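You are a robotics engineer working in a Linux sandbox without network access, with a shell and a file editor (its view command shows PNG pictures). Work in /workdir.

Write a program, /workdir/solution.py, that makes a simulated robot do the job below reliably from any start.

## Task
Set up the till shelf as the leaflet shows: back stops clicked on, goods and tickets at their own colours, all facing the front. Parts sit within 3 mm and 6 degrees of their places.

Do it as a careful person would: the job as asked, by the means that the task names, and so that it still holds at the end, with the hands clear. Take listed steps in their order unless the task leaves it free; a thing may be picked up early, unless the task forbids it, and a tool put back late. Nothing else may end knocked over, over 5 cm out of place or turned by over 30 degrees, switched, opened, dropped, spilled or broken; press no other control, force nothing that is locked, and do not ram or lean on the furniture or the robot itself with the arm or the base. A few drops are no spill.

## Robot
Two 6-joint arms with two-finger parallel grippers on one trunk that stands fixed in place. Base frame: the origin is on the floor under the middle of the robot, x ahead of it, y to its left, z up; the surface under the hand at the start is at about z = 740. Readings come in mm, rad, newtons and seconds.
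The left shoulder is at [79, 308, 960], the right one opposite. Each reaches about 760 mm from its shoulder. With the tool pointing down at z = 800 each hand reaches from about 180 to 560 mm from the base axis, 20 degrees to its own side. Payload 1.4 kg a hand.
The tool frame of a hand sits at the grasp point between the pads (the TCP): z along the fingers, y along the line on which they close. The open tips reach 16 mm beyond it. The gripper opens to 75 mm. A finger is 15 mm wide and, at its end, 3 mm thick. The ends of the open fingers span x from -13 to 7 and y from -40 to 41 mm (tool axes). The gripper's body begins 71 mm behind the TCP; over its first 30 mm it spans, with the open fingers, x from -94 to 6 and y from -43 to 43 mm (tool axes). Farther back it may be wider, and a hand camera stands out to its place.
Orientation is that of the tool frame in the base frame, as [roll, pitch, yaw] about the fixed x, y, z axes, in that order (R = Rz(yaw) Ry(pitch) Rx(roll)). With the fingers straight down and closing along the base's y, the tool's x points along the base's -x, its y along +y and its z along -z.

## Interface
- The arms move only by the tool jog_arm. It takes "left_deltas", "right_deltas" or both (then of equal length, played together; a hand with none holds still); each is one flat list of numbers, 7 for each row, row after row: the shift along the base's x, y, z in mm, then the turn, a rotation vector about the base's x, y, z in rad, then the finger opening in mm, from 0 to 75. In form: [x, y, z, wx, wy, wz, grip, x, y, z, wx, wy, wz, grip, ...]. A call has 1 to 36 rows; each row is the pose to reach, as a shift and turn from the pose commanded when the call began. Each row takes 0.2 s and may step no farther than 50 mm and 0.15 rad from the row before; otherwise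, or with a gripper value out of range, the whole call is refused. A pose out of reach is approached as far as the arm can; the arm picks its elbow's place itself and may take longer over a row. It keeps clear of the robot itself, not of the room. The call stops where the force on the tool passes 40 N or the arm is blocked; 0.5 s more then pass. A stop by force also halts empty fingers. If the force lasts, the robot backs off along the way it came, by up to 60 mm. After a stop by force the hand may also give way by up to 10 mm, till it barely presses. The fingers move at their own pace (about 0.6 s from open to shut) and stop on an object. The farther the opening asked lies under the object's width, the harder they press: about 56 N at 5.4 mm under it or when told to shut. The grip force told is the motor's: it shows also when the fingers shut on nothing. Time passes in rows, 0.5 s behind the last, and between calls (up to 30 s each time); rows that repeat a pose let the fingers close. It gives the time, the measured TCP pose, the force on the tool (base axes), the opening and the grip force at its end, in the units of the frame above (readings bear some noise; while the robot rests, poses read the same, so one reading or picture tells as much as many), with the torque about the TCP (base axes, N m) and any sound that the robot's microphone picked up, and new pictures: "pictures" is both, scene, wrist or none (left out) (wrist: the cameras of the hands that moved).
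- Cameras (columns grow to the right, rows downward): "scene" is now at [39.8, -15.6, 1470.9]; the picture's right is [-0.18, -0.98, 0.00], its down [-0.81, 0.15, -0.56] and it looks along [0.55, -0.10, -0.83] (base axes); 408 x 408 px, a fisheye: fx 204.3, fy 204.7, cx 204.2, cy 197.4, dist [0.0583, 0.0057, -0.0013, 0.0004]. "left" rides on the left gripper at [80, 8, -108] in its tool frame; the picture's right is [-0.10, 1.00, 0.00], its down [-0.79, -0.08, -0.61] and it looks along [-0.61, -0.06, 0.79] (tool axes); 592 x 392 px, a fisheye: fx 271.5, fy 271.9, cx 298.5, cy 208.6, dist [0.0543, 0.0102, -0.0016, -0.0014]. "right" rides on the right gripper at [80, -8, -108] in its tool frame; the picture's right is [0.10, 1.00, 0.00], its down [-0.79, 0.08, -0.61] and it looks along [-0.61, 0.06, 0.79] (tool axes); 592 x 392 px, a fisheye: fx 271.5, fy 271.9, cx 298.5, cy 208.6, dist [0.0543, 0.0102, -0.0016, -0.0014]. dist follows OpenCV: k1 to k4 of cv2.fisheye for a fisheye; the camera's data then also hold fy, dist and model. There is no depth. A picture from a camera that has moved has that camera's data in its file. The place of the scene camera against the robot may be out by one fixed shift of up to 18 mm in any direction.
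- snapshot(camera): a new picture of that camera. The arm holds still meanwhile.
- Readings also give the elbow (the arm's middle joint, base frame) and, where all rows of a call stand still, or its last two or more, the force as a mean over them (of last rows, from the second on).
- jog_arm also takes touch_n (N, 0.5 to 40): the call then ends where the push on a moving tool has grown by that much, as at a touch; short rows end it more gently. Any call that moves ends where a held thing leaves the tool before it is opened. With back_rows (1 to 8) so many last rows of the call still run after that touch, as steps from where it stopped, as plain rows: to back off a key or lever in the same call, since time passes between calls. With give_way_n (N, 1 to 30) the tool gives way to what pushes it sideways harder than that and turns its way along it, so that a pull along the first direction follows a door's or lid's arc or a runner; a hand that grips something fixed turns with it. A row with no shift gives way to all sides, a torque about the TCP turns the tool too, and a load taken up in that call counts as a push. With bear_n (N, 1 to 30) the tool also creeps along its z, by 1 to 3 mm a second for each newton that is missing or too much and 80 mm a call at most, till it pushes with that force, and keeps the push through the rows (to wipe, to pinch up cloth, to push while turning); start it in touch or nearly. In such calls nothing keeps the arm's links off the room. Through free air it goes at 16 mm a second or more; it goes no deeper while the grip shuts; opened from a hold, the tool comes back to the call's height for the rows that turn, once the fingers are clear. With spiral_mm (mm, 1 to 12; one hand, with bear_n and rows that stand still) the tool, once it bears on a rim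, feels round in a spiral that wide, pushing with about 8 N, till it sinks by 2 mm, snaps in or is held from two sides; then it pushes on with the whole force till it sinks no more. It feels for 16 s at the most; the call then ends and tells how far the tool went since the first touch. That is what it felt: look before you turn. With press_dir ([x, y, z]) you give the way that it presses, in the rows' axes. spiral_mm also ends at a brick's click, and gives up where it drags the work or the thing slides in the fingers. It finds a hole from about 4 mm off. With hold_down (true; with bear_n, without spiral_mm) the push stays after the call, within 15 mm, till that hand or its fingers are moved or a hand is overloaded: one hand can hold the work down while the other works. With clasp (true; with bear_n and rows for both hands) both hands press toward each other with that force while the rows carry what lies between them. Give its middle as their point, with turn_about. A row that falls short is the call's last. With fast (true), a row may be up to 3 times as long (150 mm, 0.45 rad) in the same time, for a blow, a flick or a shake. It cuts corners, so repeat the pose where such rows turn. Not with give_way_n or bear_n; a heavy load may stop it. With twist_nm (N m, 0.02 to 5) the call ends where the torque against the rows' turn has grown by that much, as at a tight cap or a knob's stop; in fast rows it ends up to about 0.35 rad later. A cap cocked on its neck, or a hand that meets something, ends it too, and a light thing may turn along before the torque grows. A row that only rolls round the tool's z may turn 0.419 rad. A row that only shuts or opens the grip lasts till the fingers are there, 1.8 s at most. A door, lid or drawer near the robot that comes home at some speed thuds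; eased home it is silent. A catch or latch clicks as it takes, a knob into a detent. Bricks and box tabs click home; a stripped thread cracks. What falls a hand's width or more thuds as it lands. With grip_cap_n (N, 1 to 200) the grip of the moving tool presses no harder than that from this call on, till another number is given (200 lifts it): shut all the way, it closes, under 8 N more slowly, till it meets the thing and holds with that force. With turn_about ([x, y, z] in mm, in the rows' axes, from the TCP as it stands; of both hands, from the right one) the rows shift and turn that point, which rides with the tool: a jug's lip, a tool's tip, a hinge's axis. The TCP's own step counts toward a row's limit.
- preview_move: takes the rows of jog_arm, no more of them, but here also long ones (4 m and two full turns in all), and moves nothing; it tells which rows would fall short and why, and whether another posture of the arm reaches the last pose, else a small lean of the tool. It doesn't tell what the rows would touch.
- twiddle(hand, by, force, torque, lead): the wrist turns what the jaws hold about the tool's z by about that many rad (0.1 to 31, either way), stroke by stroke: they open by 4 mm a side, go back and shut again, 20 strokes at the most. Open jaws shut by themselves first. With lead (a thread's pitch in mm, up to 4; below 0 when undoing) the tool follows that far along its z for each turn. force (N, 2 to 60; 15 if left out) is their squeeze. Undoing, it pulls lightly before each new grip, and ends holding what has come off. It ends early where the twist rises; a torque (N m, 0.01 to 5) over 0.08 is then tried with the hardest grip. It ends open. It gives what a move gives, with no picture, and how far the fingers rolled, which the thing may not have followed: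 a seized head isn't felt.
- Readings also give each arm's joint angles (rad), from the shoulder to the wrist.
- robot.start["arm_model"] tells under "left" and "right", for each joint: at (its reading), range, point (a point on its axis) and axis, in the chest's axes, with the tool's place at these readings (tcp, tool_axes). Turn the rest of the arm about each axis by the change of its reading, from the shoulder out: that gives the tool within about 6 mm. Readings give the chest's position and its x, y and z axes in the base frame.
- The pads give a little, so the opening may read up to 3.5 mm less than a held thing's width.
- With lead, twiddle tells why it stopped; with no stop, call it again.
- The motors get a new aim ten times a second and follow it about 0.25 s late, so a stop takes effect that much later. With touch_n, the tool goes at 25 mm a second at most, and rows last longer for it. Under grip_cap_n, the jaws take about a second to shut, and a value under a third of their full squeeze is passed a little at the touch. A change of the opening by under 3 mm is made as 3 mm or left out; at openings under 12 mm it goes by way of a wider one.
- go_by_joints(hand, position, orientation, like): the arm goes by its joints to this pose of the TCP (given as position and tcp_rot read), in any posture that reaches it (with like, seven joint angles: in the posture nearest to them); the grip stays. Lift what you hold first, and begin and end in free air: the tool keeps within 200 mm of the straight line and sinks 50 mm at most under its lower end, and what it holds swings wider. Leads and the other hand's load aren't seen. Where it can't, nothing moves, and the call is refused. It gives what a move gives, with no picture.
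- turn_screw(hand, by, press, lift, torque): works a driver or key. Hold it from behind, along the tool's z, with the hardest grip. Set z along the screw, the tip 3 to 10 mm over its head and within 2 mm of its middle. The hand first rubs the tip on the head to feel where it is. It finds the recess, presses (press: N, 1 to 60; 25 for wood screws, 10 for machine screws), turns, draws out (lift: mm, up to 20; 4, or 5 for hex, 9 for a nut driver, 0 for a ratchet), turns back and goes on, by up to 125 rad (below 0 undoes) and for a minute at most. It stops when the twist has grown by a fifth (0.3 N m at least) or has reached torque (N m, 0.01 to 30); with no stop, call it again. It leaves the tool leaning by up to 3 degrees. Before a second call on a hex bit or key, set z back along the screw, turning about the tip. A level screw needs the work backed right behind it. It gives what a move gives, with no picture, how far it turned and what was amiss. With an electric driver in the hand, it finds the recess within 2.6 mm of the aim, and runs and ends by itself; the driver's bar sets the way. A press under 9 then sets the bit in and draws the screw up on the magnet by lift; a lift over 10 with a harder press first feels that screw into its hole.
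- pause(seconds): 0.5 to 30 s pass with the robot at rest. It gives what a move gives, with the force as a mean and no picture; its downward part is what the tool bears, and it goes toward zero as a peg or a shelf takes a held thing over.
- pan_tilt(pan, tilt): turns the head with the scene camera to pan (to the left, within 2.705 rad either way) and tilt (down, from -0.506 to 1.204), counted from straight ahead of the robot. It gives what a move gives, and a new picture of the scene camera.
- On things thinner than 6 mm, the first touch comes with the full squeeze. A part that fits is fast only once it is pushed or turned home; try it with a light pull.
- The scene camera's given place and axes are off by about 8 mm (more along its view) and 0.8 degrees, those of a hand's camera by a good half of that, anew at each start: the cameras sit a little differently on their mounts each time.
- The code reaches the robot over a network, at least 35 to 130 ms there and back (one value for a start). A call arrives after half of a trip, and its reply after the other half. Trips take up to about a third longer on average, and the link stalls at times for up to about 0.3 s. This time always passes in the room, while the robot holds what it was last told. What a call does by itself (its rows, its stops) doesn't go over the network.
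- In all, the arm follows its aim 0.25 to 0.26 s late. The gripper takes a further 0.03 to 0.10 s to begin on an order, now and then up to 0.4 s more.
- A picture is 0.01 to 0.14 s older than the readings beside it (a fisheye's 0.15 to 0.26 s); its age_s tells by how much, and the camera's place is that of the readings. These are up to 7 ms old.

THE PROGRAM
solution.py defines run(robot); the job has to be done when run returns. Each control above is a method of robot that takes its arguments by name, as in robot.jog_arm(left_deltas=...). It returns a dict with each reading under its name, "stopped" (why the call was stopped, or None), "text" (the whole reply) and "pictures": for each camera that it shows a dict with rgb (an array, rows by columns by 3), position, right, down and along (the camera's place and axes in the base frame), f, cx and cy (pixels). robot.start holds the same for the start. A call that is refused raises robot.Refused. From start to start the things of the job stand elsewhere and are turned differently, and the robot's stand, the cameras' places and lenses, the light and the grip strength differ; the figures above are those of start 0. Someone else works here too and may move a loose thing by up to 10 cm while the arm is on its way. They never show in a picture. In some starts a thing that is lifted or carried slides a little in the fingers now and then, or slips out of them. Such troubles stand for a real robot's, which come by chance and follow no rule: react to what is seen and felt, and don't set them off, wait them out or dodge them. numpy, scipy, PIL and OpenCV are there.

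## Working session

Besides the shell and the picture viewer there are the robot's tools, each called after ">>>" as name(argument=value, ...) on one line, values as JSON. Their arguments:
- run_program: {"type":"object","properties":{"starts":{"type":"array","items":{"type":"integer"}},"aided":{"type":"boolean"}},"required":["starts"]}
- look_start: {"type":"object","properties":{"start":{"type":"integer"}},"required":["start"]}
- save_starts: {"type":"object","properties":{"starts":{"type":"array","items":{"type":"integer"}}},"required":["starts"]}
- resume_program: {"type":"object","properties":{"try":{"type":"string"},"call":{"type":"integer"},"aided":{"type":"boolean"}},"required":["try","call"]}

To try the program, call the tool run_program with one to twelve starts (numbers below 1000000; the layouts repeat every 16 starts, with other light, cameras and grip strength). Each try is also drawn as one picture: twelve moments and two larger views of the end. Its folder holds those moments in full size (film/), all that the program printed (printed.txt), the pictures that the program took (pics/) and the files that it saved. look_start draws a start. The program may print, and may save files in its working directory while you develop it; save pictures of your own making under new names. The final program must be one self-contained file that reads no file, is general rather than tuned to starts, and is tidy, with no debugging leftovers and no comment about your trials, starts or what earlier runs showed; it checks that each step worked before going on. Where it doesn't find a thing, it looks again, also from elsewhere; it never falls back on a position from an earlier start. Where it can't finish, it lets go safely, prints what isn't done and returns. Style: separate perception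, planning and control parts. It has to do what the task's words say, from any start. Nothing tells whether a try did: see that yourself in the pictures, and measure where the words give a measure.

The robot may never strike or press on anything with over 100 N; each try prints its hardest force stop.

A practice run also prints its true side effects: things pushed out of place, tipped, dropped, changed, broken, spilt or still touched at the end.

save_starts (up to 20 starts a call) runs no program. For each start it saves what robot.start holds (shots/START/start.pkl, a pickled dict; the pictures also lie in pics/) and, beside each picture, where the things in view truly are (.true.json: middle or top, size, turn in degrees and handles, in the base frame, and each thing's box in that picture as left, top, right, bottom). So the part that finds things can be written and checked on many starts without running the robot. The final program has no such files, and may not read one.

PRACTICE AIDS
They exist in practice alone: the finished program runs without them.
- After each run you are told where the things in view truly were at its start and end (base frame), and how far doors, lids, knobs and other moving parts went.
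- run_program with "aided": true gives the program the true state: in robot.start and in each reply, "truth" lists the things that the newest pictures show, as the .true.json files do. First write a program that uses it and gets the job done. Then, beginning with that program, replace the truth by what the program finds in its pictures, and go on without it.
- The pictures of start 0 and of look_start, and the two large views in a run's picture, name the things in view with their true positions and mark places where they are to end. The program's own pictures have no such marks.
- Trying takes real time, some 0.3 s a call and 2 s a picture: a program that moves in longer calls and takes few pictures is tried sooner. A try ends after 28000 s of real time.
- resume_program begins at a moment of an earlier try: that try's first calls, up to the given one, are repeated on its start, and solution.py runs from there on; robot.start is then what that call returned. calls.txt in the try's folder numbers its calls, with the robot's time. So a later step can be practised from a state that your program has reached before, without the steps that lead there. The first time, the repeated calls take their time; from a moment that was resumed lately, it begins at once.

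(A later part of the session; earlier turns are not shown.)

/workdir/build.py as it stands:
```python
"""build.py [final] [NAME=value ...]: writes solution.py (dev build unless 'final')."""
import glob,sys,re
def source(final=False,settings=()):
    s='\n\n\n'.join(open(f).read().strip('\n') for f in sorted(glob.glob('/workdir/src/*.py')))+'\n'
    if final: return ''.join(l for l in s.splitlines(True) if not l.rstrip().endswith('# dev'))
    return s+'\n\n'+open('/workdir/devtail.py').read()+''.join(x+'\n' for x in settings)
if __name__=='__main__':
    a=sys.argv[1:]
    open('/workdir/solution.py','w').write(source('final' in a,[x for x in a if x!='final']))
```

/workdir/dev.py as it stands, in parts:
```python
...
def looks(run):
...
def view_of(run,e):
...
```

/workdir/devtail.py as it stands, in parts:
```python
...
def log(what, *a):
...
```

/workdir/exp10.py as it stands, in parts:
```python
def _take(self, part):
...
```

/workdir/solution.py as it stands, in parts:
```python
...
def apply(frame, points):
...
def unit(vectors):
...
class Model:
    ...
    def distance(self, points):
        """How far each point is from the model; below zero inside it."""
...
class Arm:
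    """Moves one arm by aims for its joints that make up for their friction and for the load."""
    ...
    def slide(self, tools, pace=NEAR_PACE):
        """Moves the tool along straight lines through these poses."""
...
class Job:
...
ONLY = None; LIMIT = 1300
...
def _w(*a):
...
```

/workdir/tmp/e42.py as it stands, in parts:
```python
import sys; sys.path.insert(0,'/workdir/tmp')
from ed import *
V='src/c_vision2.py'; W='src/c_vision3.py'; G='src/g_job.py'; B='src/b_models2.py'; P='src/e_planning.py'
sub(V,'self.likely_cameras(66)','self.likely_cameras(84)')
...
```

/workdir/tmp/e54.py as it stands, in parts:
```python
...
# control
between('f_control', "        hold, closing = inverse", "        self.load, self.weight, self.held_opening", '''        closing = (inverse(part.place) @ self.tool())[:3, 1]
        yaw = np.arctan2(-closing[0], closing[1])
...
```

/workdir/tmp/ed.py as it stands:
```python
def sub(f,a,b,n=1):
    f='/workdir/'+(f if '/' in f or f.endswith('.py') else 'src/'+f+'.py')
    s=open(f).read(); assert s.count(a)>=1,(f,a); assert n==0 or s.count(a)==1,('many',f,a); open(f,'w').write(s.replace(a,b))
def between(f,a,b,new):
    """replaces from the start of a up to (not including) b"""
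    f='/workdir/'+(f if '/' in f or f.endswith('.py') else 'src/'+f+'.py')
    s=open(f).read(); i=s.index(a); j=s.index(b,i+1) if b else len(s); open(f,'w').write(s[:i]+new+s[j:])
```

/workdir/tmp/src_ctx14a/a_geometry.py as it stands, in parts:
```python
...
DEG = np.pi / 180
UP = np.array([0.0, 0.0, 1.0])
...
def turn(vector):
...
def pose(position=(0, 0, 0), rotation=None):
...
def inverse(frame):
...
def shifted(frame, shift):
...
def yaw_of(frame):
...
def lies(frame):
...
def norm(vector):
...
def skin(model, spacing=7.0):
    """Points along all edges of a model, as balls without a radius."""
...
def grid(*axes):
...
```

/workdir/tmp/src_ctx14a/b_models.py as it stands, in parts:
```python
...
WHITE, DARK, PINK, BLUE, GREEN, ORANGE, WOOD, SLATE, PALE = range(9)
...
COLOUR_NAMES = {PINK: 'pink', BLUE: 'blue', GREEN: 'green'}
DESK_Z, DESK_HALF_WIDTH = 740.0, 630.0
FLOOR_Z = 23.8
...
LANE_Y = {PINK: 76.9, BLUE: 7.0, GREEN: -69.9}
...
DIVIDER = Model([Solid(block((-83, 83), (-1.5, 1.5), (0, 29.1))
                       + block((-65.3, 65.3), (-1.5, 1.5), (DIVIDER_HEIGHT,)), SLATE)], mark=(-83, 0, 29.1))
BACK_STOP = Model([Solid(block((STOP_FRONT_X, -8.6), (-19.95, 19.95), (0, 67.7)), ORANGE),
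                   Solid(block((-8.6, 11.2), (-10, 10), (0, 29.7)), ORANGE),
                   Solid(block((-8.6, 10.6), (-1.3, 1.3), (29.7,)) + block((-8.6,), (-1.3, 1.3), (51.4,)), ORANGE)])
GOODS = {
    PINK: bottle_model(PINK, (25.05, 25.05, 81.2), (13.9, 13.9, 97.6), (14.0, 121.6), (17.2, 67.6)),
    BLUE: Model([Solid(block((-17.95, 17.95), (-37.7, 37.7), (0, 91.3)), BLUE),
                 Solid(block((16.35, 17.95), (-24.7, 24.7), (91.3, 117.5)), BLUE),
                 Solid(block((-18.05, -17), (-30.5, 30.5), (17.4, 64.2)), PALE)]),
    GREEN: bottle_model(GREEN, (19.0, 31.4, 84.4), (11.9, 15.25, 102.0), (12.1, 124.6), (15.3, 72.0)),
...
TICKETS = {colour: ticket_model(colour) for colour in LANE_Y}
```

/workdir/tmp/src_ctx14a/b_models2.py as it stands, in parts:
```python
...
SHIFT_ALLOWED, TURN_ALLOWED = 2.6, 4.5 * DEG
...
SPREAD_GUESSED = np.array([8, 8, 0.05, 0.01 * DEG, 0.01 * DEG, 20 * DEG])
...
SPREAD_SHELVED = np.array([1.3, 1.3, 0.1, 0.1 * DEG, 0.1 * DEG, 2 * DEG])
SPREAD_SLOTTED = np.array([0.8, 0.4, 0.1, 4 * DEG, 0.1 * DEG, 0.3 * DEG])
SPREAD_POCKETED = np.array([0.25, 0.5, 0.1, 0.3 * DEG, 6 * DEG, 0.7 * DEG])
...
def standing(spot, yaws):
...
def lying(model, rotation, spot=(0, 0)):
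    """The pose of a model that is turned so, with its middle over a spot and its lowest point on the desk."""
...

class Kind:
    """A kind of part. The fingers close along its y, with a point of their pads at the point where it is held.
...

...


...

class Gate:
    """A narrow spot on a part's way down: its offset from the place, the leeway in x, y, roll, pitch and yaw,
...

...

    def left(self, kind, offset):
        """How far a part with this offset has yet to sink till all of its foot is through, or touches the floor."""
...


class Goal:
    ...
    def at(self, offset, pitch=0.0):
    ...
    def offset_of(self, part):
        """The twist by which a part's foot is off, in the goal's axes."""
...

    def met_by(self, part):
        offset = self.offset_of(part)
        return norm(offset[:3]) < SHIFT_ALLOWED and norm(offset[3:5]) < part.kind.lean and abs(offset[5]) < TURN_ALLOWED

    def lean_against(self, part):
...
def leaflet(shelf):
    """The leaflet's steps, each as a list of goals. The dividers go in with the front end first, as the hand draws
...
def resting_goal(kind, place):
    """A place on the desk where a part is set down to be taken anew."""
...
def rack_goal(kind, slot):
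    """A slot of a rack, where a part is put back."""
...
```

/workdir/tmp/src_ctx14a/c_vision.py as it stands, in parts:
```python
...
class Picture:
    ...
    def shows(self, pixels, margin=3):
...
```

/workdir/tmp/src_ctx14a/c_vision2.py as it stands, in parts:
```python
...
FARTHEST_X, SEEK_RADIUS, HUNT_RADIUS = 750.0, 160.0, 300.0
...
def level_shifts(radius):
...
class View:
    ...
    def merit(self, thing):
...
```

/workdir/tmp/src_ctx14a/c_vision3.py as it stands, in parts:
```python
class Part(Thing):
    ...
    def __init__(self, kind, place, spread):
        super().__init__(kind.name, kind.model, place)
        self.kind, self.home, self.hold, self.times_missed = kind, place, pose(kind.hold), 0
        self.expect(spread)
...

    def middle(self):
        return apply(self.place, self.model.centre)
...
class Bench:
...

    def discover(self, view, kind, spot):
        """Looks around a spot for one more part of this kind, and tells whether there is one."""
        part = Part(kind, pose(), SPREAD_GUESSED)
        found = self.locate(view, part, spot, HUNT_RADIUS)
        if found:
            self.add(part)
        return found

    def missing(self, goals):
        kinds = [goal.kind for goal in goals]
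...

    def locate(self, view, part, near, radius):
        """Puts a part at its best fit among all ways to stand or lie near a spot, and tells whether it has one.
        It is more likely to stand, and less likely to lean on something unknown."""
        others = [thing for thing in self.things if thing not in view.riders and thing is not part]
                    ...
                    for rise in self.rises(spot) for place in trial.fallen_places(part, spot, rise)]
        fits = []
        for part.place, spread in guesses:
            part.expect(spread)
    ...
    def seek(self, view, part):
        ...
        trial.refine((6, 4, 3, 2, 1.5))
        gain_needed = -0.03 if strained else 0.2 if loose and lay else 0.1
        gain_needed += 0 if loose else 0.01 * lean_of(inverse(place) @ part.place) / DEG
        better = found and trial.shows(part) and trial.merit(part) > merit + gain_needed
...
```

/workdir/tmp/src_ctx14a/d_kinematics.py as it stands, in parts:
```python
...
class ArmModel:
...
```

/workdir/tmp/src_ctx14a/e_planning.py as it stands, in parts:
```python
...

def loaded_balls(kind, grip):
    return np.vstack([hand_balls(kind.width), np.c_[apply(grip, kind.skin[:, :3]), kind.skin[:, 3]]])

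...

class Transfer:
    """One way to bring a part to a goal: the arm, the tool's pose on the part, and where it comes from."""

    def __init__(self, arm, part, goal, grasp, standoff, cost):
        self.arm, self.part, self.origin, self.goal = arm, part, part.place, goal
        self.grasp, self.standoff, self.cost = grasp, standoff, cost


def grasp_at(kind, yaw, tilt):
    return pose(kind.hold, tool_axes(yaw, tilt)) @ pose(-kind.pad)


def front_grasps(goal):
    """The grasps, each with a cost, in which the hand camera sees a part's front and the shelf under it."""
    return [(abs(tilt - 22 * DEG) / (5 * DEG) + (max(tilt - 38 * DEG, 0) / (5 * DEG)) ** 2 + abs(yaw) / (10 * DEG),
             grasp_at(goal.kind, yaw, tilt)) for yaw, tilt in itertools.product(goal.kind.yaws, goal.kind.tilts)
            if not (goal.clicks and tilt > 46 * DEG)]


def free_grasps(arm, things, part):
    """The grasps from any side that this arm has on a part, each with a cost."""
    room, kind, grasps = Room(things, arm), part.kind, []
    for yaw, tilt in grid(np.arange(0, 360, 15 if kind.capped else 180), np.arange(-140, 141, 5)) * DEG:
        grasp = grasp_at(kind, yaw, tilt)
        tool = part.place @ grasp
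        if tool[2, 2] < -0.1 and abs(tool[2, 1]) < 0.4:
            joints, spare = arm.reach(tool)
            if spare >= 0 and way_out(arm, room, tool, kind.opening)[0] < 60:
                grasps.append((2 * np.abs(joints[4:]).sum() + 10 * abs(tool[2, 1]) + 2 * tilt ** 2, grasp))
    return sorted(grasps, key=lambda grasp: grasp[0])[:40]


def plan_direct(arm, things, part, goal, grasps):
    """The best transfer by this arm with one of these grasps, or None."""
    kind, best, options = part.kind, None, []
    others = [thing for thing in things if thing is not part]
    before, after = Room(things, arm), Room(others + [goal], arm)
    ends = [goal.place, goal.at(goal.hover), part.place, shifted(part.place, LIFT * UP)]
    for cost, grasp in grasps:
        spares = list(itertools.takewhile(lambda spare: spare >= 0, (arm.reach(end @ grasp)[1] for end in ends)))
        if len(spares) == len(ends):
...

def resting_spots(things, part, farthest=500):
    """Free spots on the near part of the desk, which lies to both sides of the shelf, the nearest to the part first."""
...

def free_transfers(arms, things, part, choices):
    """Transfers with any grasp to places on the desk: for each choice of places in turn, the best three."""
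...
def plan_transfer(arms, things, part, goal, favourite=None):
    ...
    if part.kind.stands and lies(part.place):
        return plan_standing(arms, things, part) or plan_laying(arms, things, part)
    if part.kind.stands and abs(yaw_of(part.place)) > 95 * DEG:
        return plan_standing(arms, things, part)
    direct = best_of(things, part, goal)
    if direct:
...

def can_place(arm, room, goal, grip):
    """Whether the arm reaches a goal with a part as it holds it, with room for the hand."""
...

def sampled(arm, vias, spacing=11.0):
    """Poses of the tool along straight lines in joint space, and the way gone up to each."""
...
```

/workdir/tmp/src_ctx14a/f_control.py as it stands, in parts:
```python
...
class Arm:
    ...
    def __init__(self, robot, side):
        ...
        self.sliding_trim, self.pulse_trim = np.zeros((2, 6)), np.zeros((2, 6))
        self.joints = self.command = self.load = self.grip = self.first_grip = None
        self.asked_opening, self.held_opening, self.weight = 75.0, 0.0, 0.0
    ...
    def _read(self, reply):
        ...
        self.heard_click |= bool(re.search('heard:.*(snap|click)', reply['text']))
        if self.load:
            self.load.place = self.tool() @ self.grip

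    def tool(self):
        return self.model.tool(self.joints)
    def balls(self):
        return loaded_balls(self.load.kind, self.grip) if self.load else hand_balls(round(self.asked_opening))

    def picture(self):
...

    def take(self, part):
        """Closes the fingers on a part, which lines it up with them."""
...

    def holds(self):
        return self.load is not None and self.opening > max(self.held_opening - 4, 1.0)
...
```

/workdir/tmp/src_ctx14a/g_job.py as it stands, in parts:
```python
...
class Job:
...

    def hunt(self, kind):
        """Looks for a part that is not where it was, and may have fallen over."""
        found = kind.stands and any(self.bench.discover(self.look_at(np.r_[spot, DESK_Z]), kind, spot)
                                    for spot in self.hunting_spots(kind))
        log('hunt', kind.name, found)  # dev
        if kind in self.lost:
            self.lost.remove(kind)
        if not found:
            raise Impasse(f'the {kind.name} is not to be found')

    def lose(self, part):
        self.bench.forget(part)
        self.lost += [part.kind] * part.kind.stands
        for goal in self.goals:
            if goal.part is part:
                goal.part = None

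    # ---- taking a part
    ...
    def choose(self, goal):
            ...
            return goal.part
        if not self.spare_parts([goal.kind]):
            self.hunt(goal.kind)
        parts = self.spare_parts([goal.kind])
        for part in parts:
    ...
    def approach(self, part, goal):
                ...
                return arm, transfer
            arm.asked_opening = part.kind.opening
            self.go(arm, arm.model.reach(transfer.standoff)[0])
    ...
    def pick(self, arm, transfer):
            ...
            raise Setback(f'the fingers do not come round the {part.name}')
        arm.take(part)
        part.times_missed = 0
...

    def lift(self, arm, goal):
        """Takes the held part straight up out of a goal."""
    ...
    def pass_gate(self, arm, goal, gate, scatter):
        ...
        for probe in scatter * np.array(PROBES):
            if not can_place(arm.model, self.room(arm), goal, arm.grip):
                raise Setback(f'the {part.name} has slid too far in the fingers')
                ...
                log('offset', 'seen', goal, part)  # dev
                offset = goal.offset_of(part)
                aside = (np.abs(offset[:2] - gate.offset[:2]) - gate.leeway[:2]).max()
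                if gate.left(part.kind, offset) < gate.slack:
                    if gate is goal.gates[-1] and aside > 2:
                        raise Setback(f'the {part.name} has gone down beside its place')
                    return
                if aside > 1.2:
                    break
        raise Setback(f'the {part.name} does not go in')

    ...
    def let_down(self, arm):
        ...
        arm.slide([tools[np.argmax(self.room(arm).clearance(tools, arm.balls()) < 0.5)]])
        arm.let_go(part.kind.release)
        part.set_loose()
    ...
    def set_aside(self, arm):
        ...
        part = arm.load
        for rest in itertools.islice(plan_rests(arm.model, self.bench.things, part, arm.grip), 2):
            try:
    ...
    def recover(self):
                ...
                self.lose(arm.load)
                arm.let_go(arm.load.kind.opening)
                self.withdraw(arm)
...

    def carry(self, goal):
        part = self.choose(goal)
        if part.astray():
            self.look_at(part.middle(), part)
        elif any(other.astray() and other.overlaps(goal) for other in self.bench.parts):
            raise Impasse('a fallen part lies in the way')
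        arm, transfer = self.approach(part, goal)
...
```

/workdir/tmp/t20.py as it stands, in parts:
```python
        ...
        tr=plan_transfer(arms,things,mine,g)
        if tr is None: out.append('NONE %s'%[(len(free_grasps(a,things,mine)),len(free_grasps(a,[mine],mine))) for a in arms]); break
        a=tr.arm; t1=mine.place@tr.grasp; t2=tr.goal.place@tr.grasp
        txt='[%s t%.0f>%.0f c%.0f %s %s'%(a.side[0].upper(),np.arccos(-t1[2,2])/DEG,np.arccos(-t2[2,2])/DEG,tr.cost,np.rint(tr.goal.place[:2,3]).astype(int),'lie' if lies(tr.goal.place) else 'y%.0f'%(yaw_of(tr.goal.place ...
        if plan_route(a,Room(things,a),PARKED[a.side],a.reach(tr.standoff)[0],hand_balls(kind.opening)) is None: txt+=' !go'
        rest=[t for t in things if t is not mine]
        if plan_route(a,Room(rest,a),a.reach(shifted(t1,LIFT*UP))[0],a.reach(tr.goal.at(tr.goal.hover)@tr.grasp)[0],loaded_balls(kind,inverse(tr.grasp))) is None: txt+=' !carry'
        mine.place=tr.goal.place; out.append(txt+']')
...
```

```bash
cd /workdir; cat > tmp/e1.py <<'E'
import sys; sys.path.insert(0,'/workdir/tmp')
from ed import *
between('b_models2','class Kind:','class Gate:','''class Handle:
    """A spot where a part is held: the fingers close across it, at one of its yaws, with a point of their pads on it.
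    The openings are those for taking the part and for letting it go."""

    def __init__(self, point, width, openings, squeeze, yaws=(0,), tilts=(10, 86), pad=(0.7, 0, 8)):
        self.point, self.pad = np.array(point, float), np.array(pad, float)
        self.width, (self.opening, self.release), self.squeeze = width, openings, squeeze
        self.yaws, self.tilts, self.round = np.array(yaws) * DEG, np.arange(*tilts, 5) * DEG, len(yaws) > 1


class Kind:
    """A kind of part. It goes to its place by its first handle; the others serve once it has fallen over, and lies
    on one of so many sides. In its place it has some play, and may lean."""

    def __init__(self, name, model, handles, weight, play=SPREAD_SHELVED, lean=3.0, sides=2):
        self.name, self.model, self.skin = name, model, skin(model)
        self.handles, self.weight = handles, weight
        self.play, self.lean, self.stands = play, lean * DEG, play is SPREAD_SHELVED
        self.fallen = [lying(model, turn(heading * UP) @ turn((0, -np.pi / 2, 0)) @ turn(side * UP))
                       for heading in ALL_YAWS for side in np.arange(sides) * 2 * np.pi / sides]


ALL_YAWS = np.arange(-180, 180, 20) * DEG
ROUND_YAWS = (0, -12, 12, -24, 24, -36, 36)
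DIVIDER_KIND = Kind('divider', DIVIDER, [Handle((-22, 0, 41), 3.0, (26, 18), 200)], 0.25, play=SPREAD_SLOTTED, lean=8)
STOP_KIND = Kind('back stop', BACK_STOP, [Handle((-10, 0, 62), 39.8, (62, 44), 200)], 0.15, sides=4)
GOODS_KINDS = {
    BLUE: Kind('blue box', GOODS[BLUE], [Handle((17.1, 0, 108), 49.8, (72, 62), 22),
                                         Handle((0, 0, 60), 35.9, (60, 52), 15, (90,))], 0.3, sides=4),
    GREEN: Kind('green bottle', GOODS[GREEN], [Handle((0, 0, 115), 23.9, (54, 40), 45, ROUND_YAWS),
                                               Handle((0, 0, 52), 62.8, (75, 75), 35)], 1.0),
    PINK: Kind('pink bottle', GOODS[PINK], [Handle((0, 0, 111), 28.1, (58, 44), 45, ROUND_YAWS),
                                            Handle((0, 0, 52), 50.1, (72, 66), 35, ROUND_YAWS)], 1.0, sides=6),
}
TICKET_HANDLE = Handle((2.3, 0, 28), 48.0, (57, 66), 35, tilts=(38, 54), pad=(-5.4, 0, 16))
TICKET_KINDS = {colour: Kind(COLOUR_NAMES[colour] + ' ticket', TICKETS[colour], [TICKET_HANDLE], 0.0,
                             play=SPREAD_POCKETED, lean=2.4) for colour in (BLUE, GREEN, PINK)}


''')
sub('b_models2','''    def met_by(self, part):
        offset = self.offset_of(part)
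        return norm(offset[:3]) < SHIFT_ALLOWED and norm(offset[3:5]) < part.kind.lean and abs(offset[5]) < TURN_ALLOWED
''','''    def shift_of(self, part):
        """How far a part that has gone down is off in x and y. A divider that is down is between its slot's ends."""
        return self.offset_of(part)[:2] * [self.kind is not DIVIDER_KIND, 1]

    def met_by(self, part):
        offset = self.offset_of(part)
        return (norm(offset[:3] * [1, 1, 0.3 if part.kind.stands else 1]) < SHIFT_ALLOWED
                and norm(offset[3:5]) < part.kind.lean and abs(offset[5]) < TURN_ALLOWED)
''')
# perception
sub('c_vision3',"self.kind, self.home, self.hold, self.times_missed = kind, place, pose(kind.hold), 0",
    "self.kind, self.home, self.hold, self.times_missed = kind, place, pose(kind.handles[0].point), 0")
sub('c_vision3','''    def middle(self):''','''    def shelved(self):
        return not lies(self.place) and self.place[2, 3] > DESK_Z + FLOOR_Z / 2

    def middle(self):''')
between('c_vision3','    def discover(','    def missing(','''    def discover(self, view, kind, spot):
        """Looks around a spot for one more part of this kind, and gives it, or None."""
        part = Part(kind, pose(), SPREAD_GUESSED)
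        if not self.locate(view, part, spot, HUNT_RADIUS):
            return None
        self.add(part)
        return part

''')
sub('c_vision3','''    def locate(self, view, part, near, radius):
        """Puts a part at its best fit among all ways to stand or lie near a spot, and tells whether it has one.
        It is more likely to stand, and less likely to lean on something unknown."""''','''    def free_lane_places(self, kind, others):
        """Places on the shelf's floor where a part has room to stand."""
        places = [self.shelf.place @ pose((x, y, FLOOR_Z)) for x in range(-56, 57, 12) for y in LANE_Y.values()]
        return [place for place in places if not any(Part(kind, place, None).overlaps(thing) for thing in others)]

    def locate(self, view, part, near, radius):
        """Puts a part at its best fit among all ways to stand or lie near a spot, and tells whether it has one.
        It is more likely to stand on the desk, and less likely to lean on something unknown."""''')
sub('c_vision3','''        fits = []
        for part.place, spread in guesses:''','''        lanes = [place for place in self.free_lane_places(part.kind, others) if wanted(place[:2, 3])]
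        if lanes:
            guesses += [(place, SPREAD_SHELVED) for _, place in trial.rank_places(part, lanes, level_shifts(7))[:3]]
        fits = []
        for part.place, spread in guesses:''')
sub('c_vision3','''        gain_needed = -0.03 if strained else 0.2 if loose and lay else 0.1
''','''        gain_needed = -0.03 if strained else 0.1 if part in view.riders or loose and not lay else 0.2
''')
# planning
sub('e_planning','''def loaded_balls(kind, grip):
    return np.vstack([hand_balls(kind.width), np.c_''','''def loaded_balls(kind, width, grip):
    return np.vstack([hand_balls(width), np.c_''')
between('e_planning','class Transfer:','def resting_spots(','''class Transfer:
    """One way to bring a part to a goal: the arm, the handle, the tool's pose on the part, and where it comes from."""

    def __init__(self, arm, part, goal, handle, grasp, standoff, cost):
        self.arm, self.part, self.origin, self.goal = arm, part, part.place, goal
        self.handle, self.grasp, self.standoff, self.cost = handle, grasp, standoff, cost


def grasp_at(handle, yaw, tilt):
    return pose(handle.point, tool_axes(yaw, tilt)) @ pose(-handle.pad)


def front_grasps(goal):
    """The grasps, each with a cost, in which the hand camera sees a part's front and the shelf under it."""
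    handle = goal.kind.handles[0]
    return [(abs(tilt - 22 * DEG) / (5 * DEG) + (max(tilt - 38 * DEG, 0) / (5 * DEG)) ** 2 + abs(yaw) / (10 * DEG),
             grasp_at(handle, yaw, tilt)) for yaw, tilt in itertools.product(handle.yaws, handle.tilts)
            if not (goal.clicks and tilt > 46 * DEG)]


def free_grasps(arm, things, part, handle):
    """The grasps from any side that this arm has on a handle, each with a cost."""
    room, grasps = Room(things, arm), []
    for yaw, tilt in grid(np.arange(0, 360, 15 if handle.round else 180), np.arange(-140, 141, 5)) * DEG:
        grasp = grasp_at(handle, handle.yaws[0] + yaw, tilt)
        tool = part.place @ grasp
        if tool[2, 2] < -0.1 and abs(tool[2, 1]) < 0.4:
            joints, spare = arm.reach(tool)
            if spare >= 0 and way_out(arm, room, tool, handle.opening)[0] < 60:
                grasps.append((2 * np.abs(joints[4:]).sum() + 10 * abs(tool[2, 1]) + 2 * tilt ** 2, grasp))
    return sorted(grasps, key=lambda grasp: grasp[0])[:40]


def plan_direct(arm, things, part, goal, handle, grasps):
    """The best transfer by this arm with one of these grasps, or None."""
    best, options = None, []
    others = [thing for thing in things if thing is not part]
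    before, after = Room(things, arm), Room(others + [goal], arm)
    ends = [goal.place, goal.at(goal.hover), part.place, shifted(part.place, LIFT * UP)]
    for cost, grasp in grasps:
        spares = list(itertools.takewhile(lambda spare: spare >= 0, (arm.reach(end @ grasp)[1] for end in ends)))
        if len(spares) == len(ends):
            options.append((cost + max(25 - min(spares), 0) ** 2 / 100, grasp))
    for cost, grasp in sorted(options, key=lambda option: option[0]):
        if best and cost >= best.cost:
            break
        taking, standoff = way_out(arm, before, part.place @ grasp, handle.opening)
        if taking < np.inf:
            cost += taking + way_out(arm, after, goal.place @ grasp, handle.release)[0]
            if cost < (best.cost if best else np.inf):
                best = Transfer(arm, part, goal, handle, grasp, standoff, cost)
    return best


''')
between('e_planning','def free_transfers(','    direct = best_of(','''def free_transfers(arms, things, part, handle, choices):
    """Transfers with any grasp of a handle to places on the desk: for each choice of places in turn, the best three."""
    grasps = {arm: free_grasps(arm, things, part, handle) for arm in arms}
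    for places in choices:
        rests = [resting_goal(part.kind, place) for place in places]
        transfers = list(filter(None, (plan_direct(arm, things, part, rest, handle, grasps[arm])
                                       for arm in arms if grasps[arm] for rest in rests)))
        for transfer in transfers:
            transfer.cost += norm((transfer.goal.place - part.place)[:2, 3]) / 25
        yield from sorted((transfer for transfer in transfers if transfer.cost < 80), key=lambda one: one.cost)[:3]


def plan_standing(arms, things, part, handle):
    """A transfer on the desk that stands a part up or turns it toward the front, or None."""
    spots = resting_spots(things, part, 600)[:100:3]
    worst = np.inf if lies(part.place) else abs(yaw_of(part.place)) - 20 * DEG
    choices = [[place for spot in spots for place in standing(spot, {-yaw, yaw})]
               for yaw in np.arange(0, 181, 22.5) * DEG if yaw < worst]
    return next(free_transfers(arms, things, part, handle, choices), None)


def plan_laying(arms, things, part, handle):
    """A transfer that lays a fallen part down where it can be stood up by its first handle, or None."""
    spots, others = resting_spots(things, part, 480)[:60:3], [thing for thing in things if thing is not part]
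    flat = Rotation.align_vectors([(-1, 0, 0), UP], [UP, part.place[2, :3]], (np.inf, 1))[0].as_matrix()
    choices = [[lying(part.model, turn(side * heading * UP) @ flat, spot) for spot in spots for side in (-1, 1)]
               for heading in np.array([70, 100, 40, 130, 160]) * DEG]
    for transfer in free_transfers(arms, things, part, handle, choices):
        laid = Part(part.kind, transfer.goal.place, None)
        if plan_standing(arms, others + [laid], laid, part.kind.handles[0]):
            return transfer
    return None


def plan_transfer(arms, things, part, goal, favourite=None):
    """A transfer to the goal, or to a spot on the desk that is a step toward it, or None."""
    def best_of(things, part, goal):
        transfers = list(filter(None, (plan_direct(arm, things, part, goal, handle, front_grasps(goal))
                                       for arm in arms)))
        for transfer in transfers:
            transfer.cost += 6 * (favourite is not None and transfer.arm is not favourite)
        return cheapest(transfers)

    handle = part.kind.handles[0]
    if part.kind.stands and lies(part.place):
        return next(filter(None, (plan(arms, things, part, spare) for spare in part.kind.handles
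                                  for plan in (plan_standing, plan_laying))), None)
    if part.kind.stands and abs(yaw_of(part.place)) > 95 * DEG:
        return plan_standing(arms, things, part, handle)
''')
sub('e_planning','''        return plan_standing(arms, things, part)
    return cheapest(relays)''','''        return plan_standing(arms, things, part, handle)
    return cheapest(relays)''')
between('e_planning','def can_place(','def sampled(','''def can_place(arm, room, goal, grip, width):
    """Whether the arm reaches a goal with a part as it holds it, with room for the hand."""
    tool = goal.place @ inverse(grip)
    return arm.reach(tool)[1] > -7 and room.clearance([tool], hand_balls(width))[0] > -2.5


def plan_rests(arm, things, part, grip, width):
    """Places where a held part can be set aside, the best first."""
    room = Room([thing for thing in things if thing is not part], arm)
    rests = [resting_goal(part.kind, place) for spot in resting_spots(things, part, 640)
             for place in standing(spot, np.array([0, -25, 25]) * DEG)]
    if not part.kind.stands and can_place(arm, room, rack_goal(part.kind, part.home), grip, width):
        yield rack_goal(part.kind, part.home)
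    for rest in rests:
        tools = [rest.at(offset) @ inverse(grip) for offset in ((0, 0, 0), rest.hover)]
        if min(arm.reach(tool)[1] for tool in tools) > 8 and room.clearance(tools, HAND_BALLS).min() > 20:
            yield rest


''')
# control
sub('f_control',"self.joints = self.command = self.load = self.grip = self.first_grip = None","self.joints = self.command = self.load = self.handle = self.grip = self.first_grip = None")
sub('f_control','''        return loaded_balls(self.load.kind, self.grip) if self.load else hand_balls(round(self.asked_opening))
''','''        if self.load:
            return loaded_balls(self.load.kind, self.handle.width, self.grip)
        return hand_balls(round(self.asked_opening))
''')
between('f_control','    def take(self, part):','    def holds(self):','''    def take(self, part, handle):
        """Closes the fingers on a part, which lines it up with them."""
        self.set_opening(0, grip_cap_n=handle.squeeze)
        if not max(handle.width - 4.5, 1.0) < self.opening < handle.width + 2.5:
            self.set_opening(handle.opening)
            raise Setback(f'the fingers missed the {part.name}')
        closing = (inverse(part.place) @ self.tool())[:3, 1]
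        yaw = np.arctan2(-closing[0], closing[1])
        part.hold = pose(handle.point, turn((yaw if handle.round else 90 * DEG * round(yaw / (90 * DEG))) * UP))
        hold = inverse(self.tool()) @ part.place @ part.hold
        hold[1, 3] = 0
        hold[:3, :3] = turn(np.cross(hold[:3, 1], (0, 1, 0))) @ hold[:3, :3]
        self.grip = self.first_grip = hold @ inverse(part.hold)
        self.load, self.handle, self.weight = part, handle, part.kind.weight
        self.held_opening, self.heard_click = self.opening, False

''')
# job
between('g_job','    def hunt(self, kind):','    def lose(','''    def hunt(self, kind):
        """Looks for a part that is not where it was. It may have fallen over, or dropped onto the shelf."""
        finds = (self.bench.discover(self.look_at(np.r_[spot, DESK_Z]), kind, spot)
                 for spot in self.hunting_spots(kind))
        part = next(filter(None, finds), None) if kind.stands else None
        log('hunt', kind.name, part and part.place[:3, 3])  # dev
        if kind in self.lost:
            self.lost.remove(kind)
        if part is None:
            raise Impasse(f'the {kind.name} is not to be found')
        if part.shelved():
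            goal = next(goal for goal in self.goals if goal.kind is kind and not goal.part)
            goal.part = part
            part.expect(kind.play)
            goal.done = not goal.clicks and self.look_at(part.middle(), part).shows(part) and goal.met_by(part)

''')
sub('g_job','''        if not self.spare_parts([goal.kind]):
            self.hunt(goal.kind)
        parts =''','''        parts =''')
sub('g_job','''    def carry(self, goal):
        part = self.choose(goal)''','''    def carry(self, goal):
        while not goal.part and not self.spare_parts([goal.kind]):
            self.hunt(goal.kind)
        if goal.done:
            return
        part = self.choose(goal)''')
sub('g_job',"arm.asked_opening = part.kind.opening","arm.asked_opening = transfer.handle.opening")
sub('g_job',"arm.take(part)","arm.take(part, transfer.handle)")
sub('g_job',"can_place(arm.model, self.room(arm), goal, arm.grip)","self.can_place(arm, goal)",0)
sub('g_job','''    def lift(self, arm, goal):''','''    def can_place(self, arm, goal):
        return can_place(arm.model, self.room(arm), goal, arm.grip, arm.handle.width)

    def lift(self, arm, goal):''')
sub('g_job',"arm.let_go(part.kind.release)","arm.let_go(arm.handle.release)",0)
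sub('g_job',"arm.let_go(arm.load.kind.opening)","arm.let_go(arm.handle.opening)")
sub('g_job',"plan_rests(arm.model, self.bench.things, part, arm.grip)","plan_rests(arm.model, self.bench.things, part, arm.grip, arm.handle.width)")
sub('g_job','''                aside = (np.abs(offset[:2] - gate.offset[:2]) - gate.leeway[:2]).max()
                if gate.left(part.kind, offset) < gate.slack:
                    if gate is goal.gates[-1] and aside > 2:
                        raise Setback(f'the {part.name} has gone down beside its place')
                    return
                if aside > 1.2:
                    break
''','''                if gate.left(part.kind, offset) < gate.slack:
                    if gate is goal.gates[-1] and gate.missed_by(goal.shift_of(part)) > 2:
                        raise Setback(f'the {part.name} has gone down beside its place')
                    return
                if gate.missed_by(offset[:2]) > 1.2:
                    break
''')
sub('g_job','''        offset = goal.offset_of(part)
        if goal in self.goals and (norm(offset[:2]) > 3 or offset[2] > 7):''','''        if goal in self.goals and (norm(goal.shift_of(part)) > 3 or goal.offset_of(part)[2] > 7):''')
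sub('b_models2','''    def left(self, kind, offset):''','''    def missed_by(self, shift):
        """How far a part with this shift in x and y is beyond the leeway."""
        return (np.abs(shift - self.offset[:2]) - self.leeway[:2]).max()

    def left(self, kind, offset):''')
E
python tmp/e1.py && python build.py && awk 'length>120 && !/# dev$/ {print FILENAME": "FNR}' src/*.py; python -c "
import sys; sys.argv=['x']
from dev import *
print('ok')"; sed -i 's/len(free_grasps(a,things,mine)),len(free_grasps(a,\[mine\],mine))/len(free_grasps(a,things,mine,h_)),len(free_grasps(a,[mine],mine,h_))/; s/for a in arms\]); break/for a in arms for h_ in kind.handles]); break/; s/hand_balls(kind.opening)/hand_balls(tr.handle.opening)/; s/loaded_balls(kind,inverse/loaded_balls(kind,tr.handle.width,inverse/; s/(a.side\[0\].upper(),/(a.side[0].upper()+str(kind.handles.index(tr.handle)),/' tmp/t20.py; (timeout 280 python tmp/t20.py 0 18 > tmp/t20a.txt 2>&1 & timeout 280 python tmp/t20.py 18 36 > tmp/t20b.txt 2>&1; wait); cat tmp/t20a.txt tmp/t20b.txt
```

```text
ok
0 blue  [ 414 -342] h129 [R0 t15>75 c23 [350   0] y-68] OK 1s
1 green [ 535 -331] h162 [R0 t35>35 c27 [ 371 -219] lie] [L0 t50>40 c18 [350 -40] y45] OK 4s
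2 pink  [ 554 -247] h172 [R0 t19>19 c32 [ 371 -297] lie] [R0 t45>45 c9 [ 350 -240] y0] OK 5s
3 blue  [ 739 -218] h71 NONE [(0, 0), (0, 0), (0, 0), (0, 0)] 0s
4 green [ 567 -364] h-69 [R0 t15>15 c50 [ 411 -421] lie] [R0 t21>75 c49 [350  40] y-45] OK 4s
5 pink  [619 -21] h111 NONE [(0, 0), (0, 5), (0, 0), (0, 0)] 1s
6 blue  [ 355 -347] h-1 [R0 t0>0 c30 [ 410 -385] lie] [R0 t45>45 c14 [ 390 -480] y68] OK 2s
7 green [448  28] h143 [R0 t18>80 c25 [430   0] y0] OK 2s
8 pink  [ 368 -233] h-145 [R0 t52>52 c80 [ 371 -383] lie] [R0 t47>45 c13 [ 350 -440] y0] OK 3s
9 blue  [331 199] h-77 [L0 t55>35 c22 [350 -40] y45] OK 1s
10 green [ 550 -325] h-86 [R0 t21>75 c42 [ 350 -480] y45] OK 2s
11 pink  [ 523 -222] h-0 [R0 t20>85 c75 [ 350 -440] y-112] [R0 t10>10 c1 [ 350 -440] y0] OK 3s
12 blue  [ 705 -174] h108 NONE [(0, 0), (0, 0), (0, 0), (0, 0)] 0s
13 green [ 501 -451] h-150 [R0 t16>85 c28 [ 510 -480] y22] OK 1s
14 pink  [ 738 -305] h78 NONE [(0, 0), (0, 0), (0, 0), (0, 0)] 0s
15 blue  [ 385 -418] h12 [R0 t15>75 c31 [350  40] y-68] OK 1s
16 green [ 557 -321] h165 [R0 t35>35 c19 [ 491 -381] lie] [R0 t47>45 c37 [ 350 -480] y45] OK 2s
17 pink  [ 740 -401] h151 [R1 t51>51 c41 [371 -17] lie] [L0 t50>40 c6 [350   0] y0] OK 5s
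18 blue  [ 735 -240] h147 NONE [(0, 0), (0, 0), (0, 0), (0, 0)] 0s
19 green [ 358 -178] h153 [R0 t16>85 c56 [350 200] y-45] OK 2s
20 pink  [ 508 -300] h-14 [R0 t8>8 c32 [ 371 -217] lie] [R0 t41>50 c16 [ 590 -320] y0] OK 6s
21 blue  [ 424 -354] h163 [R0 t15>15 c11 [ 370 -345] lie] [R0 t55>35 c25 [350   0] y-45] OK 1s
22 green [ 367 -138] h-108 [L0 t33>60 c55 [470 360] y0] OK 2s
23 pink  [ 650 -381] h45 [R0 t50>40 c22 [ 350 -200] y22] OK 2s
24 blue  [637  89] h81 NONE [(0, 0), (0, 0), (0, 0), (0, 0)] 0s
25 green [ 381 -192] h21 [L0 t16>85 c45 [590 360] y0] OK 4s
26 pink  [ 560 -234] h-59 [R0 t20>70 c75 [350   0] y-90] OK 3s
27 blue  [ 446 -444] h-56 [R0 t55>35 c31 [350 -40] y-45] OK 1s
28 green [522 -89] h131 [R0 t18>80 c24 [470 -40] y0] OK 1s
29 pink  [ 544 -274] h2 [R0 t22>70 c26 [ 350 -120] y22] OK 2s
30 blue  [ 700 -195] h-26 NONE [(0, 0), (0, 0), (0, 4), (0, 0)] 0s
31 green [ 574 -352] h74 [R0 t52>40 c38 [ 350 -440] y45] OK 1s
32 pink  [ 519 -353] h-43 [R0 t29>65 c30 [350   0] y-135] [L0 t0>0 c3 [350   0] y0] OK 3s
33 blue  [ 651 -252] h9 NONE [(0, 0), (0, 0), (0, 8), (0, 0)] 0s
34 green [ 401 -223] h134 [R0 t5>85 c26 [350 240] y-68] OK 3s
35 pink  [ 526 -346] h172 [R0 t21>21 c20 [ 371 -423] lie] [R0 t47>45 c17 [ 350 -480] y45] OK 3s
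```

```bash
cd /workdir; cat > tmp/t33.py <<'E'
import sys; sys.argv=['x']; sys.path.insert(0,'/workdir')
from dev import *
run='runs/035_start132'; L=looks(run)
for n in (360,427):
    v=view_of(run,L[n]); things=[t for t in v.things if t not in v.riders]
    mine=[t for t in things if t.name=='green bottle' and lies(t.place)][0]
    steps=leaflet(things[0].place); g=steps[3][1]; arms=[ArmModel(x,nominal_mount(x)[0]) for x in SIGN]
    for k in range(4):
        t0=time.time(); tr=plan_transfer(arms,things,mine,g)
        if tr is None: print('none',[(len(free_grasps(a,things,mine,h))) for a in arms for h in mine.kind.handles]); break
        print(n,tr.arm.side,mine.kind.handles.index(tr.handle),tr.goal.name,tr.goal.place[:3,3],lies(tr.goal.place),tr.cost,time.time()-t0)
        mine.place=tr.goal.place
        if tr.goal is g: break
# the box that fell back into its lane
class B(Bench):
    def __init__(s,v): s.things=[t for t in v.things if t not in v.riders]; s.shelf=s.things[0]; s.parts=[t for t in s.things if isinstance(t,Part)]
def log(*a):
    if a[0]=='located' and a[3].shows(a[1]): print('   ',a[1].place[:3,3],a[1].place[2,2].round(2),'%.2f'%a[3].merit(a[1]))
for n in [k for k in sorted(L) if 316<k<345][:3]:
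    v=view_of(run,L[n]); b=B(v)
    for kind in (GOODS_KINDS[BLUE],GOODS_KINDS[GREEN],GOODS_KINDS[PINK],STOP_KIND):
        t0=time.time(); p=Part(kind,pose(),SPREAD_GUESSED); ok=b.locate(v,p,np.array([490.,-80]),300)
        print(n,kind.name,ok,p.place[:3,3] if ok else '',time.time()-t0)
E
python tmp/t33.py 2>&1 | awk '!/^    / || $NF>1.25' | head -70
```

```text
360 right 1 desk [ 411.3 -381.5  759.0] True 31.713329882148862 1.8587756156921387
360 right 0 desk [ 430.0 -400.0  740.0] False 10.502269063523993 0.9971225261688232
360 right 0 front green bottle [ 478.5 -155.9  763.8] False 4.26489712307497 0.14073514938354492
427 right 1 desk [ 411.3 -341.5  759.0] True 22.14854133285635 2.1168923377990723
427 right 0 desk [ 430.0 -360.0  740.0] False 11.370386087932431 1.1349430084228516
427 right 0 front green bottle [ 478.5 -155.9  763.8] False 4.26489712307497 0.1380329132080078
329 blue box True [480.4 -76.3 763.8] 14.013442516326904
329 green bottle False  0.6412594318389893
329 pink bottle False  0.7647483348846436
329 back stop False  0.34987378120422363
331 blue box True [480.1 -76.5 763.8] 7.764267683029175
331 green bottle False  0.4427940845489502
331 pink bottle False  0.8575775623321533
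331 back stop False  0.20618724822998047
334 blue box True [480.5 -80.1 763.8] 9.188267469406128
334 green bottle False  0.6466624736785889
334 pink bottle False  1.0100889205932617
334 back stop False  0.3436305522918701
```

```bash
cd /workdir; ls exp*.py; tail -n 40 $(ls -t exp*.py | head -3); grep -n "Not done\|set up\|wall" runs/031_start*/printed.txt | head -3
```

```text
exp1.py
exp10.py
exp11.py
exp12.py
exp13.py
exp14.py
exp15.py
exp16.py
exp2.py
exp3.py
exp4.py
exp5.py
exp6.py
exp7.py
exp8.py
exp9.py
explore_head.py
==> exp16.py <==
LIMIT = 1300; ONLY = ['divider', 'stop', 'rear', 'front']
_truth0 = _truth
def _truth(part): return _truth0(part) if part else ''
_DROPPED = set(); _hover = Job.hover; _rows0 = Arm._rows
def _dropping(self, arm, goal):
    part = arm.load
    rng = np.random.default_rng(int(abs(self.robot.start['left_position'][0]) * 10) + len(goal.name) + ord(goal.name[-1]))
    if part.kind in GOODS_KINDS.values() and part.kind not in _DROPPED and goal in self.goals and (goal.name.startswith('front') or rng.random() < 0.5):
        _DROPPED.add(part.kind); share = rng.uniform(0.15, 0.85); done = []
        def rows(tools):
            r, fast = _rows0(arm, tools); n = len(r) // 7; k = int(share * n)
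            if not done:
                done.append(1); _w('DROPPED', part.name, 'row', k, 'of', n, np.rint(tools[k][:3, 3]))
                r = r[:7 * min(k + 3, n)]
                for i in range(k, len(r) // 7): r[7 * i + 6] = 75.0
                reply = self.robot.jog_arm(**{arm.side + '_deltas': r}, fast=fast); arm._read(reply)
                arm.command = arm.read_tool if reply['stopped'] else tools[len(r) // 7 - 1]
                arm.opening = 0; arm.parked = False
                raise Setback('dropped on purpose')
        for other in self.arms.values():
            if other is not arm: self.park(other)
        arm._rows = rows
        try: return _hover(self, arm, goal)
        finally: del arm._rows
    return _hover(self, arm, goal)
Job.hover = _dropping

==> exp15.py <==
LIMIT = 900; ONLY = ['rear']
def mouth(goal, dividers): return 0.0
_truth0 = _truth
def _truth(part): return _truth0(part) if part else ''
_DROPPED = set(); _lower = Job.lower
def _dropping(self, arm, goal):
    part = arm.load
    if part.kind not in _DROPPED:
        _DROPPED.add(part.kind)
        rng = np.random.default_rng(int(abs(self.robot.start['left_position'][0]) * 10) + len(_DROPPED))
        spots = resting_spots(self.bench.things, part, 600)
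        for _ in range(300):
            spot = spots[rng.integers(min(25, len(spots)))]; a = rng.uniform(0, 2 * np.pi)
            if part.kind is GOODS_KINDS[BLUE]: R = turn(rng.uniform(-2, 2) * UP) @ turn((0, -45 * DEG, 0))
            else: R = turn(np.array([np.cos(a), np.sin(a), 0]) * 48 * DEG) @ turn(rng.uniform(-1, 1) * UP)
            place = shifted(lying(part.model, R, spot), 12 * UP); tool = place @ inverse(arm.grip)
            flat = lying(part.model, turn(42 * DEG * unit(np.cross(UP, R[:, 2]))) @ R, spot + 35 * unit(R[:2, 2]))
            room = self.room(arm)
            if arm.model.reach(tool)[1] > 10 and room.clearance([tool], hand_balls(75))[0] > 15 and all(t.model.distance(apply(inverse(t.place) @ flat, part.kind.skin[:, :3])).min() > 12 for t in self.bench.things if t is not part): break
        self.go(arm, arm.model.reach(tool)[0]); arm.set_opening(75); arm.opening = 0
        _w('DROPPED', part.name, np.rint(spot), R[:, 2])
        raise Setback('dropped on purpose')
    return _lower(self, arm, goal)
Job.lower = _dropping

==> exp14.py <==
LIMIT = 480
_V = [0]
def _tt(tag):
    t = [t for t in _TRUE['all'] if t['name'] == 'blue price ticket']
    return '%s %s' % (tag, ('%d(%d,%d)' % (t[0]['tilt'], t[0]['centre'][0], t[0]['centre'][2])) if t else '?')
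def _let_go(self, opening):
    v = _V[0] % 3; _V[0] += 1; out = [_tt('held')]
    self.load, self.weight = None, 0.0
    self.set_opening(0, grip_cap_n=(1, 1, 4)[v]); out.append(_tt('relaxed %.1f' % self.opening))
    self.robot.pause(seconds=0.5); out.append(_tt('later'))
    if v == 1:
        self.set_opening(51); out.append(_tt('ajar %.1f' % self.opening))
    self.set_opening(opening); out.append(_tt('open %.1f' % self.opening))
    self.robot.pause(seconds=1.0); out.append(_tt('later'))
    _w('REL', 'ABC'[v], *out)
Arm.let_go = _let_go
def _run(robot):
    job = Job(robot)
    for arm in job.arms.values():
        arm.jump(PARKED[arm.side]); arm.parked = True
    job.survey()
    goal = job.steps[-1][0]; goal.seat = goal.at((0, 0, -0.5))
    for r in range(25):
        goal.done = False
        job.attempt(goal.name, job.carry, goal)
        if _NOW[0] > 430: break
runs/031_start10/printed.txt:11:Not done: front blue box
runs/031_start10/printed.txt:12:wall 1766 s, sim 1004 s, calls 511
runs/031_start15/printed.txt:12:Not done: front blue box, front pink bottle
```

```bash
cd /workdir; cat > exp17.py <<'E'
_START = int(os.getcwd().split('start')[-1]) if 'start' in os.getcwd() else 0
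LIMIT = 750; ONLY = ['rear']
def mouth(goal, dividers): return 0.0
_truth0 = _truth
def _truth(part): return _truth0(part) if part else ''
_DROPPED = set(); _lower = Job.lower; _plan = plan_transfer; _BODY = set(); _take = Arm.take; _lift = Job.lift; _check = Job.check; _AGAIN = []
def plan_transfer(arms, things, part, goal, favourite=None):
    if lies(part.place) and part.kind not in _BODY:
        t = next(filter(None, (plan(arms, things, part, part.kind.handles[1]) for plan in ((plan_standing, plan_laying) if _START % 2 else (plan_laying, plan_standing)))), None)
        if t: _w('BODY'); return t
    return _plan(arms, things, part, goal, favourite)
def _taking(self, part, handle):
    _take(self, part, handle)
    if handle is not part.kind.handles[0]: _BODY.add(part.kind)
Arm.take = _taking
def _dropping(self, arm, goal):
    part = arm.load
    if part.kind not in _DROPPED and (part.kind is not GOODS_KINDS[BLUE] or _START < 2):
        _DROPPED.add(part.kind)
        rng = np.random.default_rng(int(abs(self.robot.start['left_position'][0]) * 10) + len(_DROPPED))
        spots = resting_spots(self.bench.things, part, 600)
        for _ in range(300):
            spot = spots[rng.integers(min(25, len(spots)))]; a = rng.uniform(0, 2 * np.pi)
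            if part.kind is GOODS_KINDS[BLUE]: R = turn(rng.uniform(-1, 1) * UP) @ turn((rng.choice([-58, 58]) * DEG, 0, 0))
            else: R = turn(np.array([np.cos(a), np.sin(a), 0]) * 48 * DEG) @ turn(rng.uniform(-1, 1) * UP)
            place = shifted(lying(part.model, R, spot), 12 * UP); tool = place @ inverse(arm.grip)
            flat = lying(part.model, turn(42 * DEG * unit(np.cross(UP, R[:, 2]))) @ R, spot + 35 * unit(R[:2, 2]))
            room = self.room(arm)
            if arm.model.reach(tool)[1] > 10 and room.clearance([tool], hand_balls(75))[0] > 15 and all(t.model.distance(apply(inverse(t.place) @ flat, part.kind.skin[:, :3])).min() > 12 for t in self.bench.things if t is not part): break
        self.go(arm, arm.model.reach(tool)[0]); arm.set_opening(75); arm.opening = 0
        _w('DROPPED', part.name, np.rint(spot), R[:, 2])
        raise Setback('dropped on purpose')
    return _lower(self, arm, goal)
Job.lower = _dropping
def _checking(self, goal):
    _check(self, goal)
    if goal.kind is GOODS_KINDS[BLUE] and not _AGAIN and 2 <= _START < 100:
        _AGAIN.append(1); goal.done = False; raise Setback('again on purpose')
Job.check = _checking
def _lifting(self, arm, goal):
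    if _AGAIN == [1]:
        _AGAIN.append(2); arm.slide([shifted(arm.tool(), 8 * UP)]); arm.set_opening(62); arm.opening = 0; _w('DROPPED in lane')
        raise Setback('dropped on purpose')
    return _lift(self, arm, goal)
Job.lift = _lifting
if _START > 100: ONLY = ['divider']
E
python build.py "$(cat exp17.py)"; python -c "import ast;ast.parse(open('solution.py').read())"
```

```text
(no output)
```

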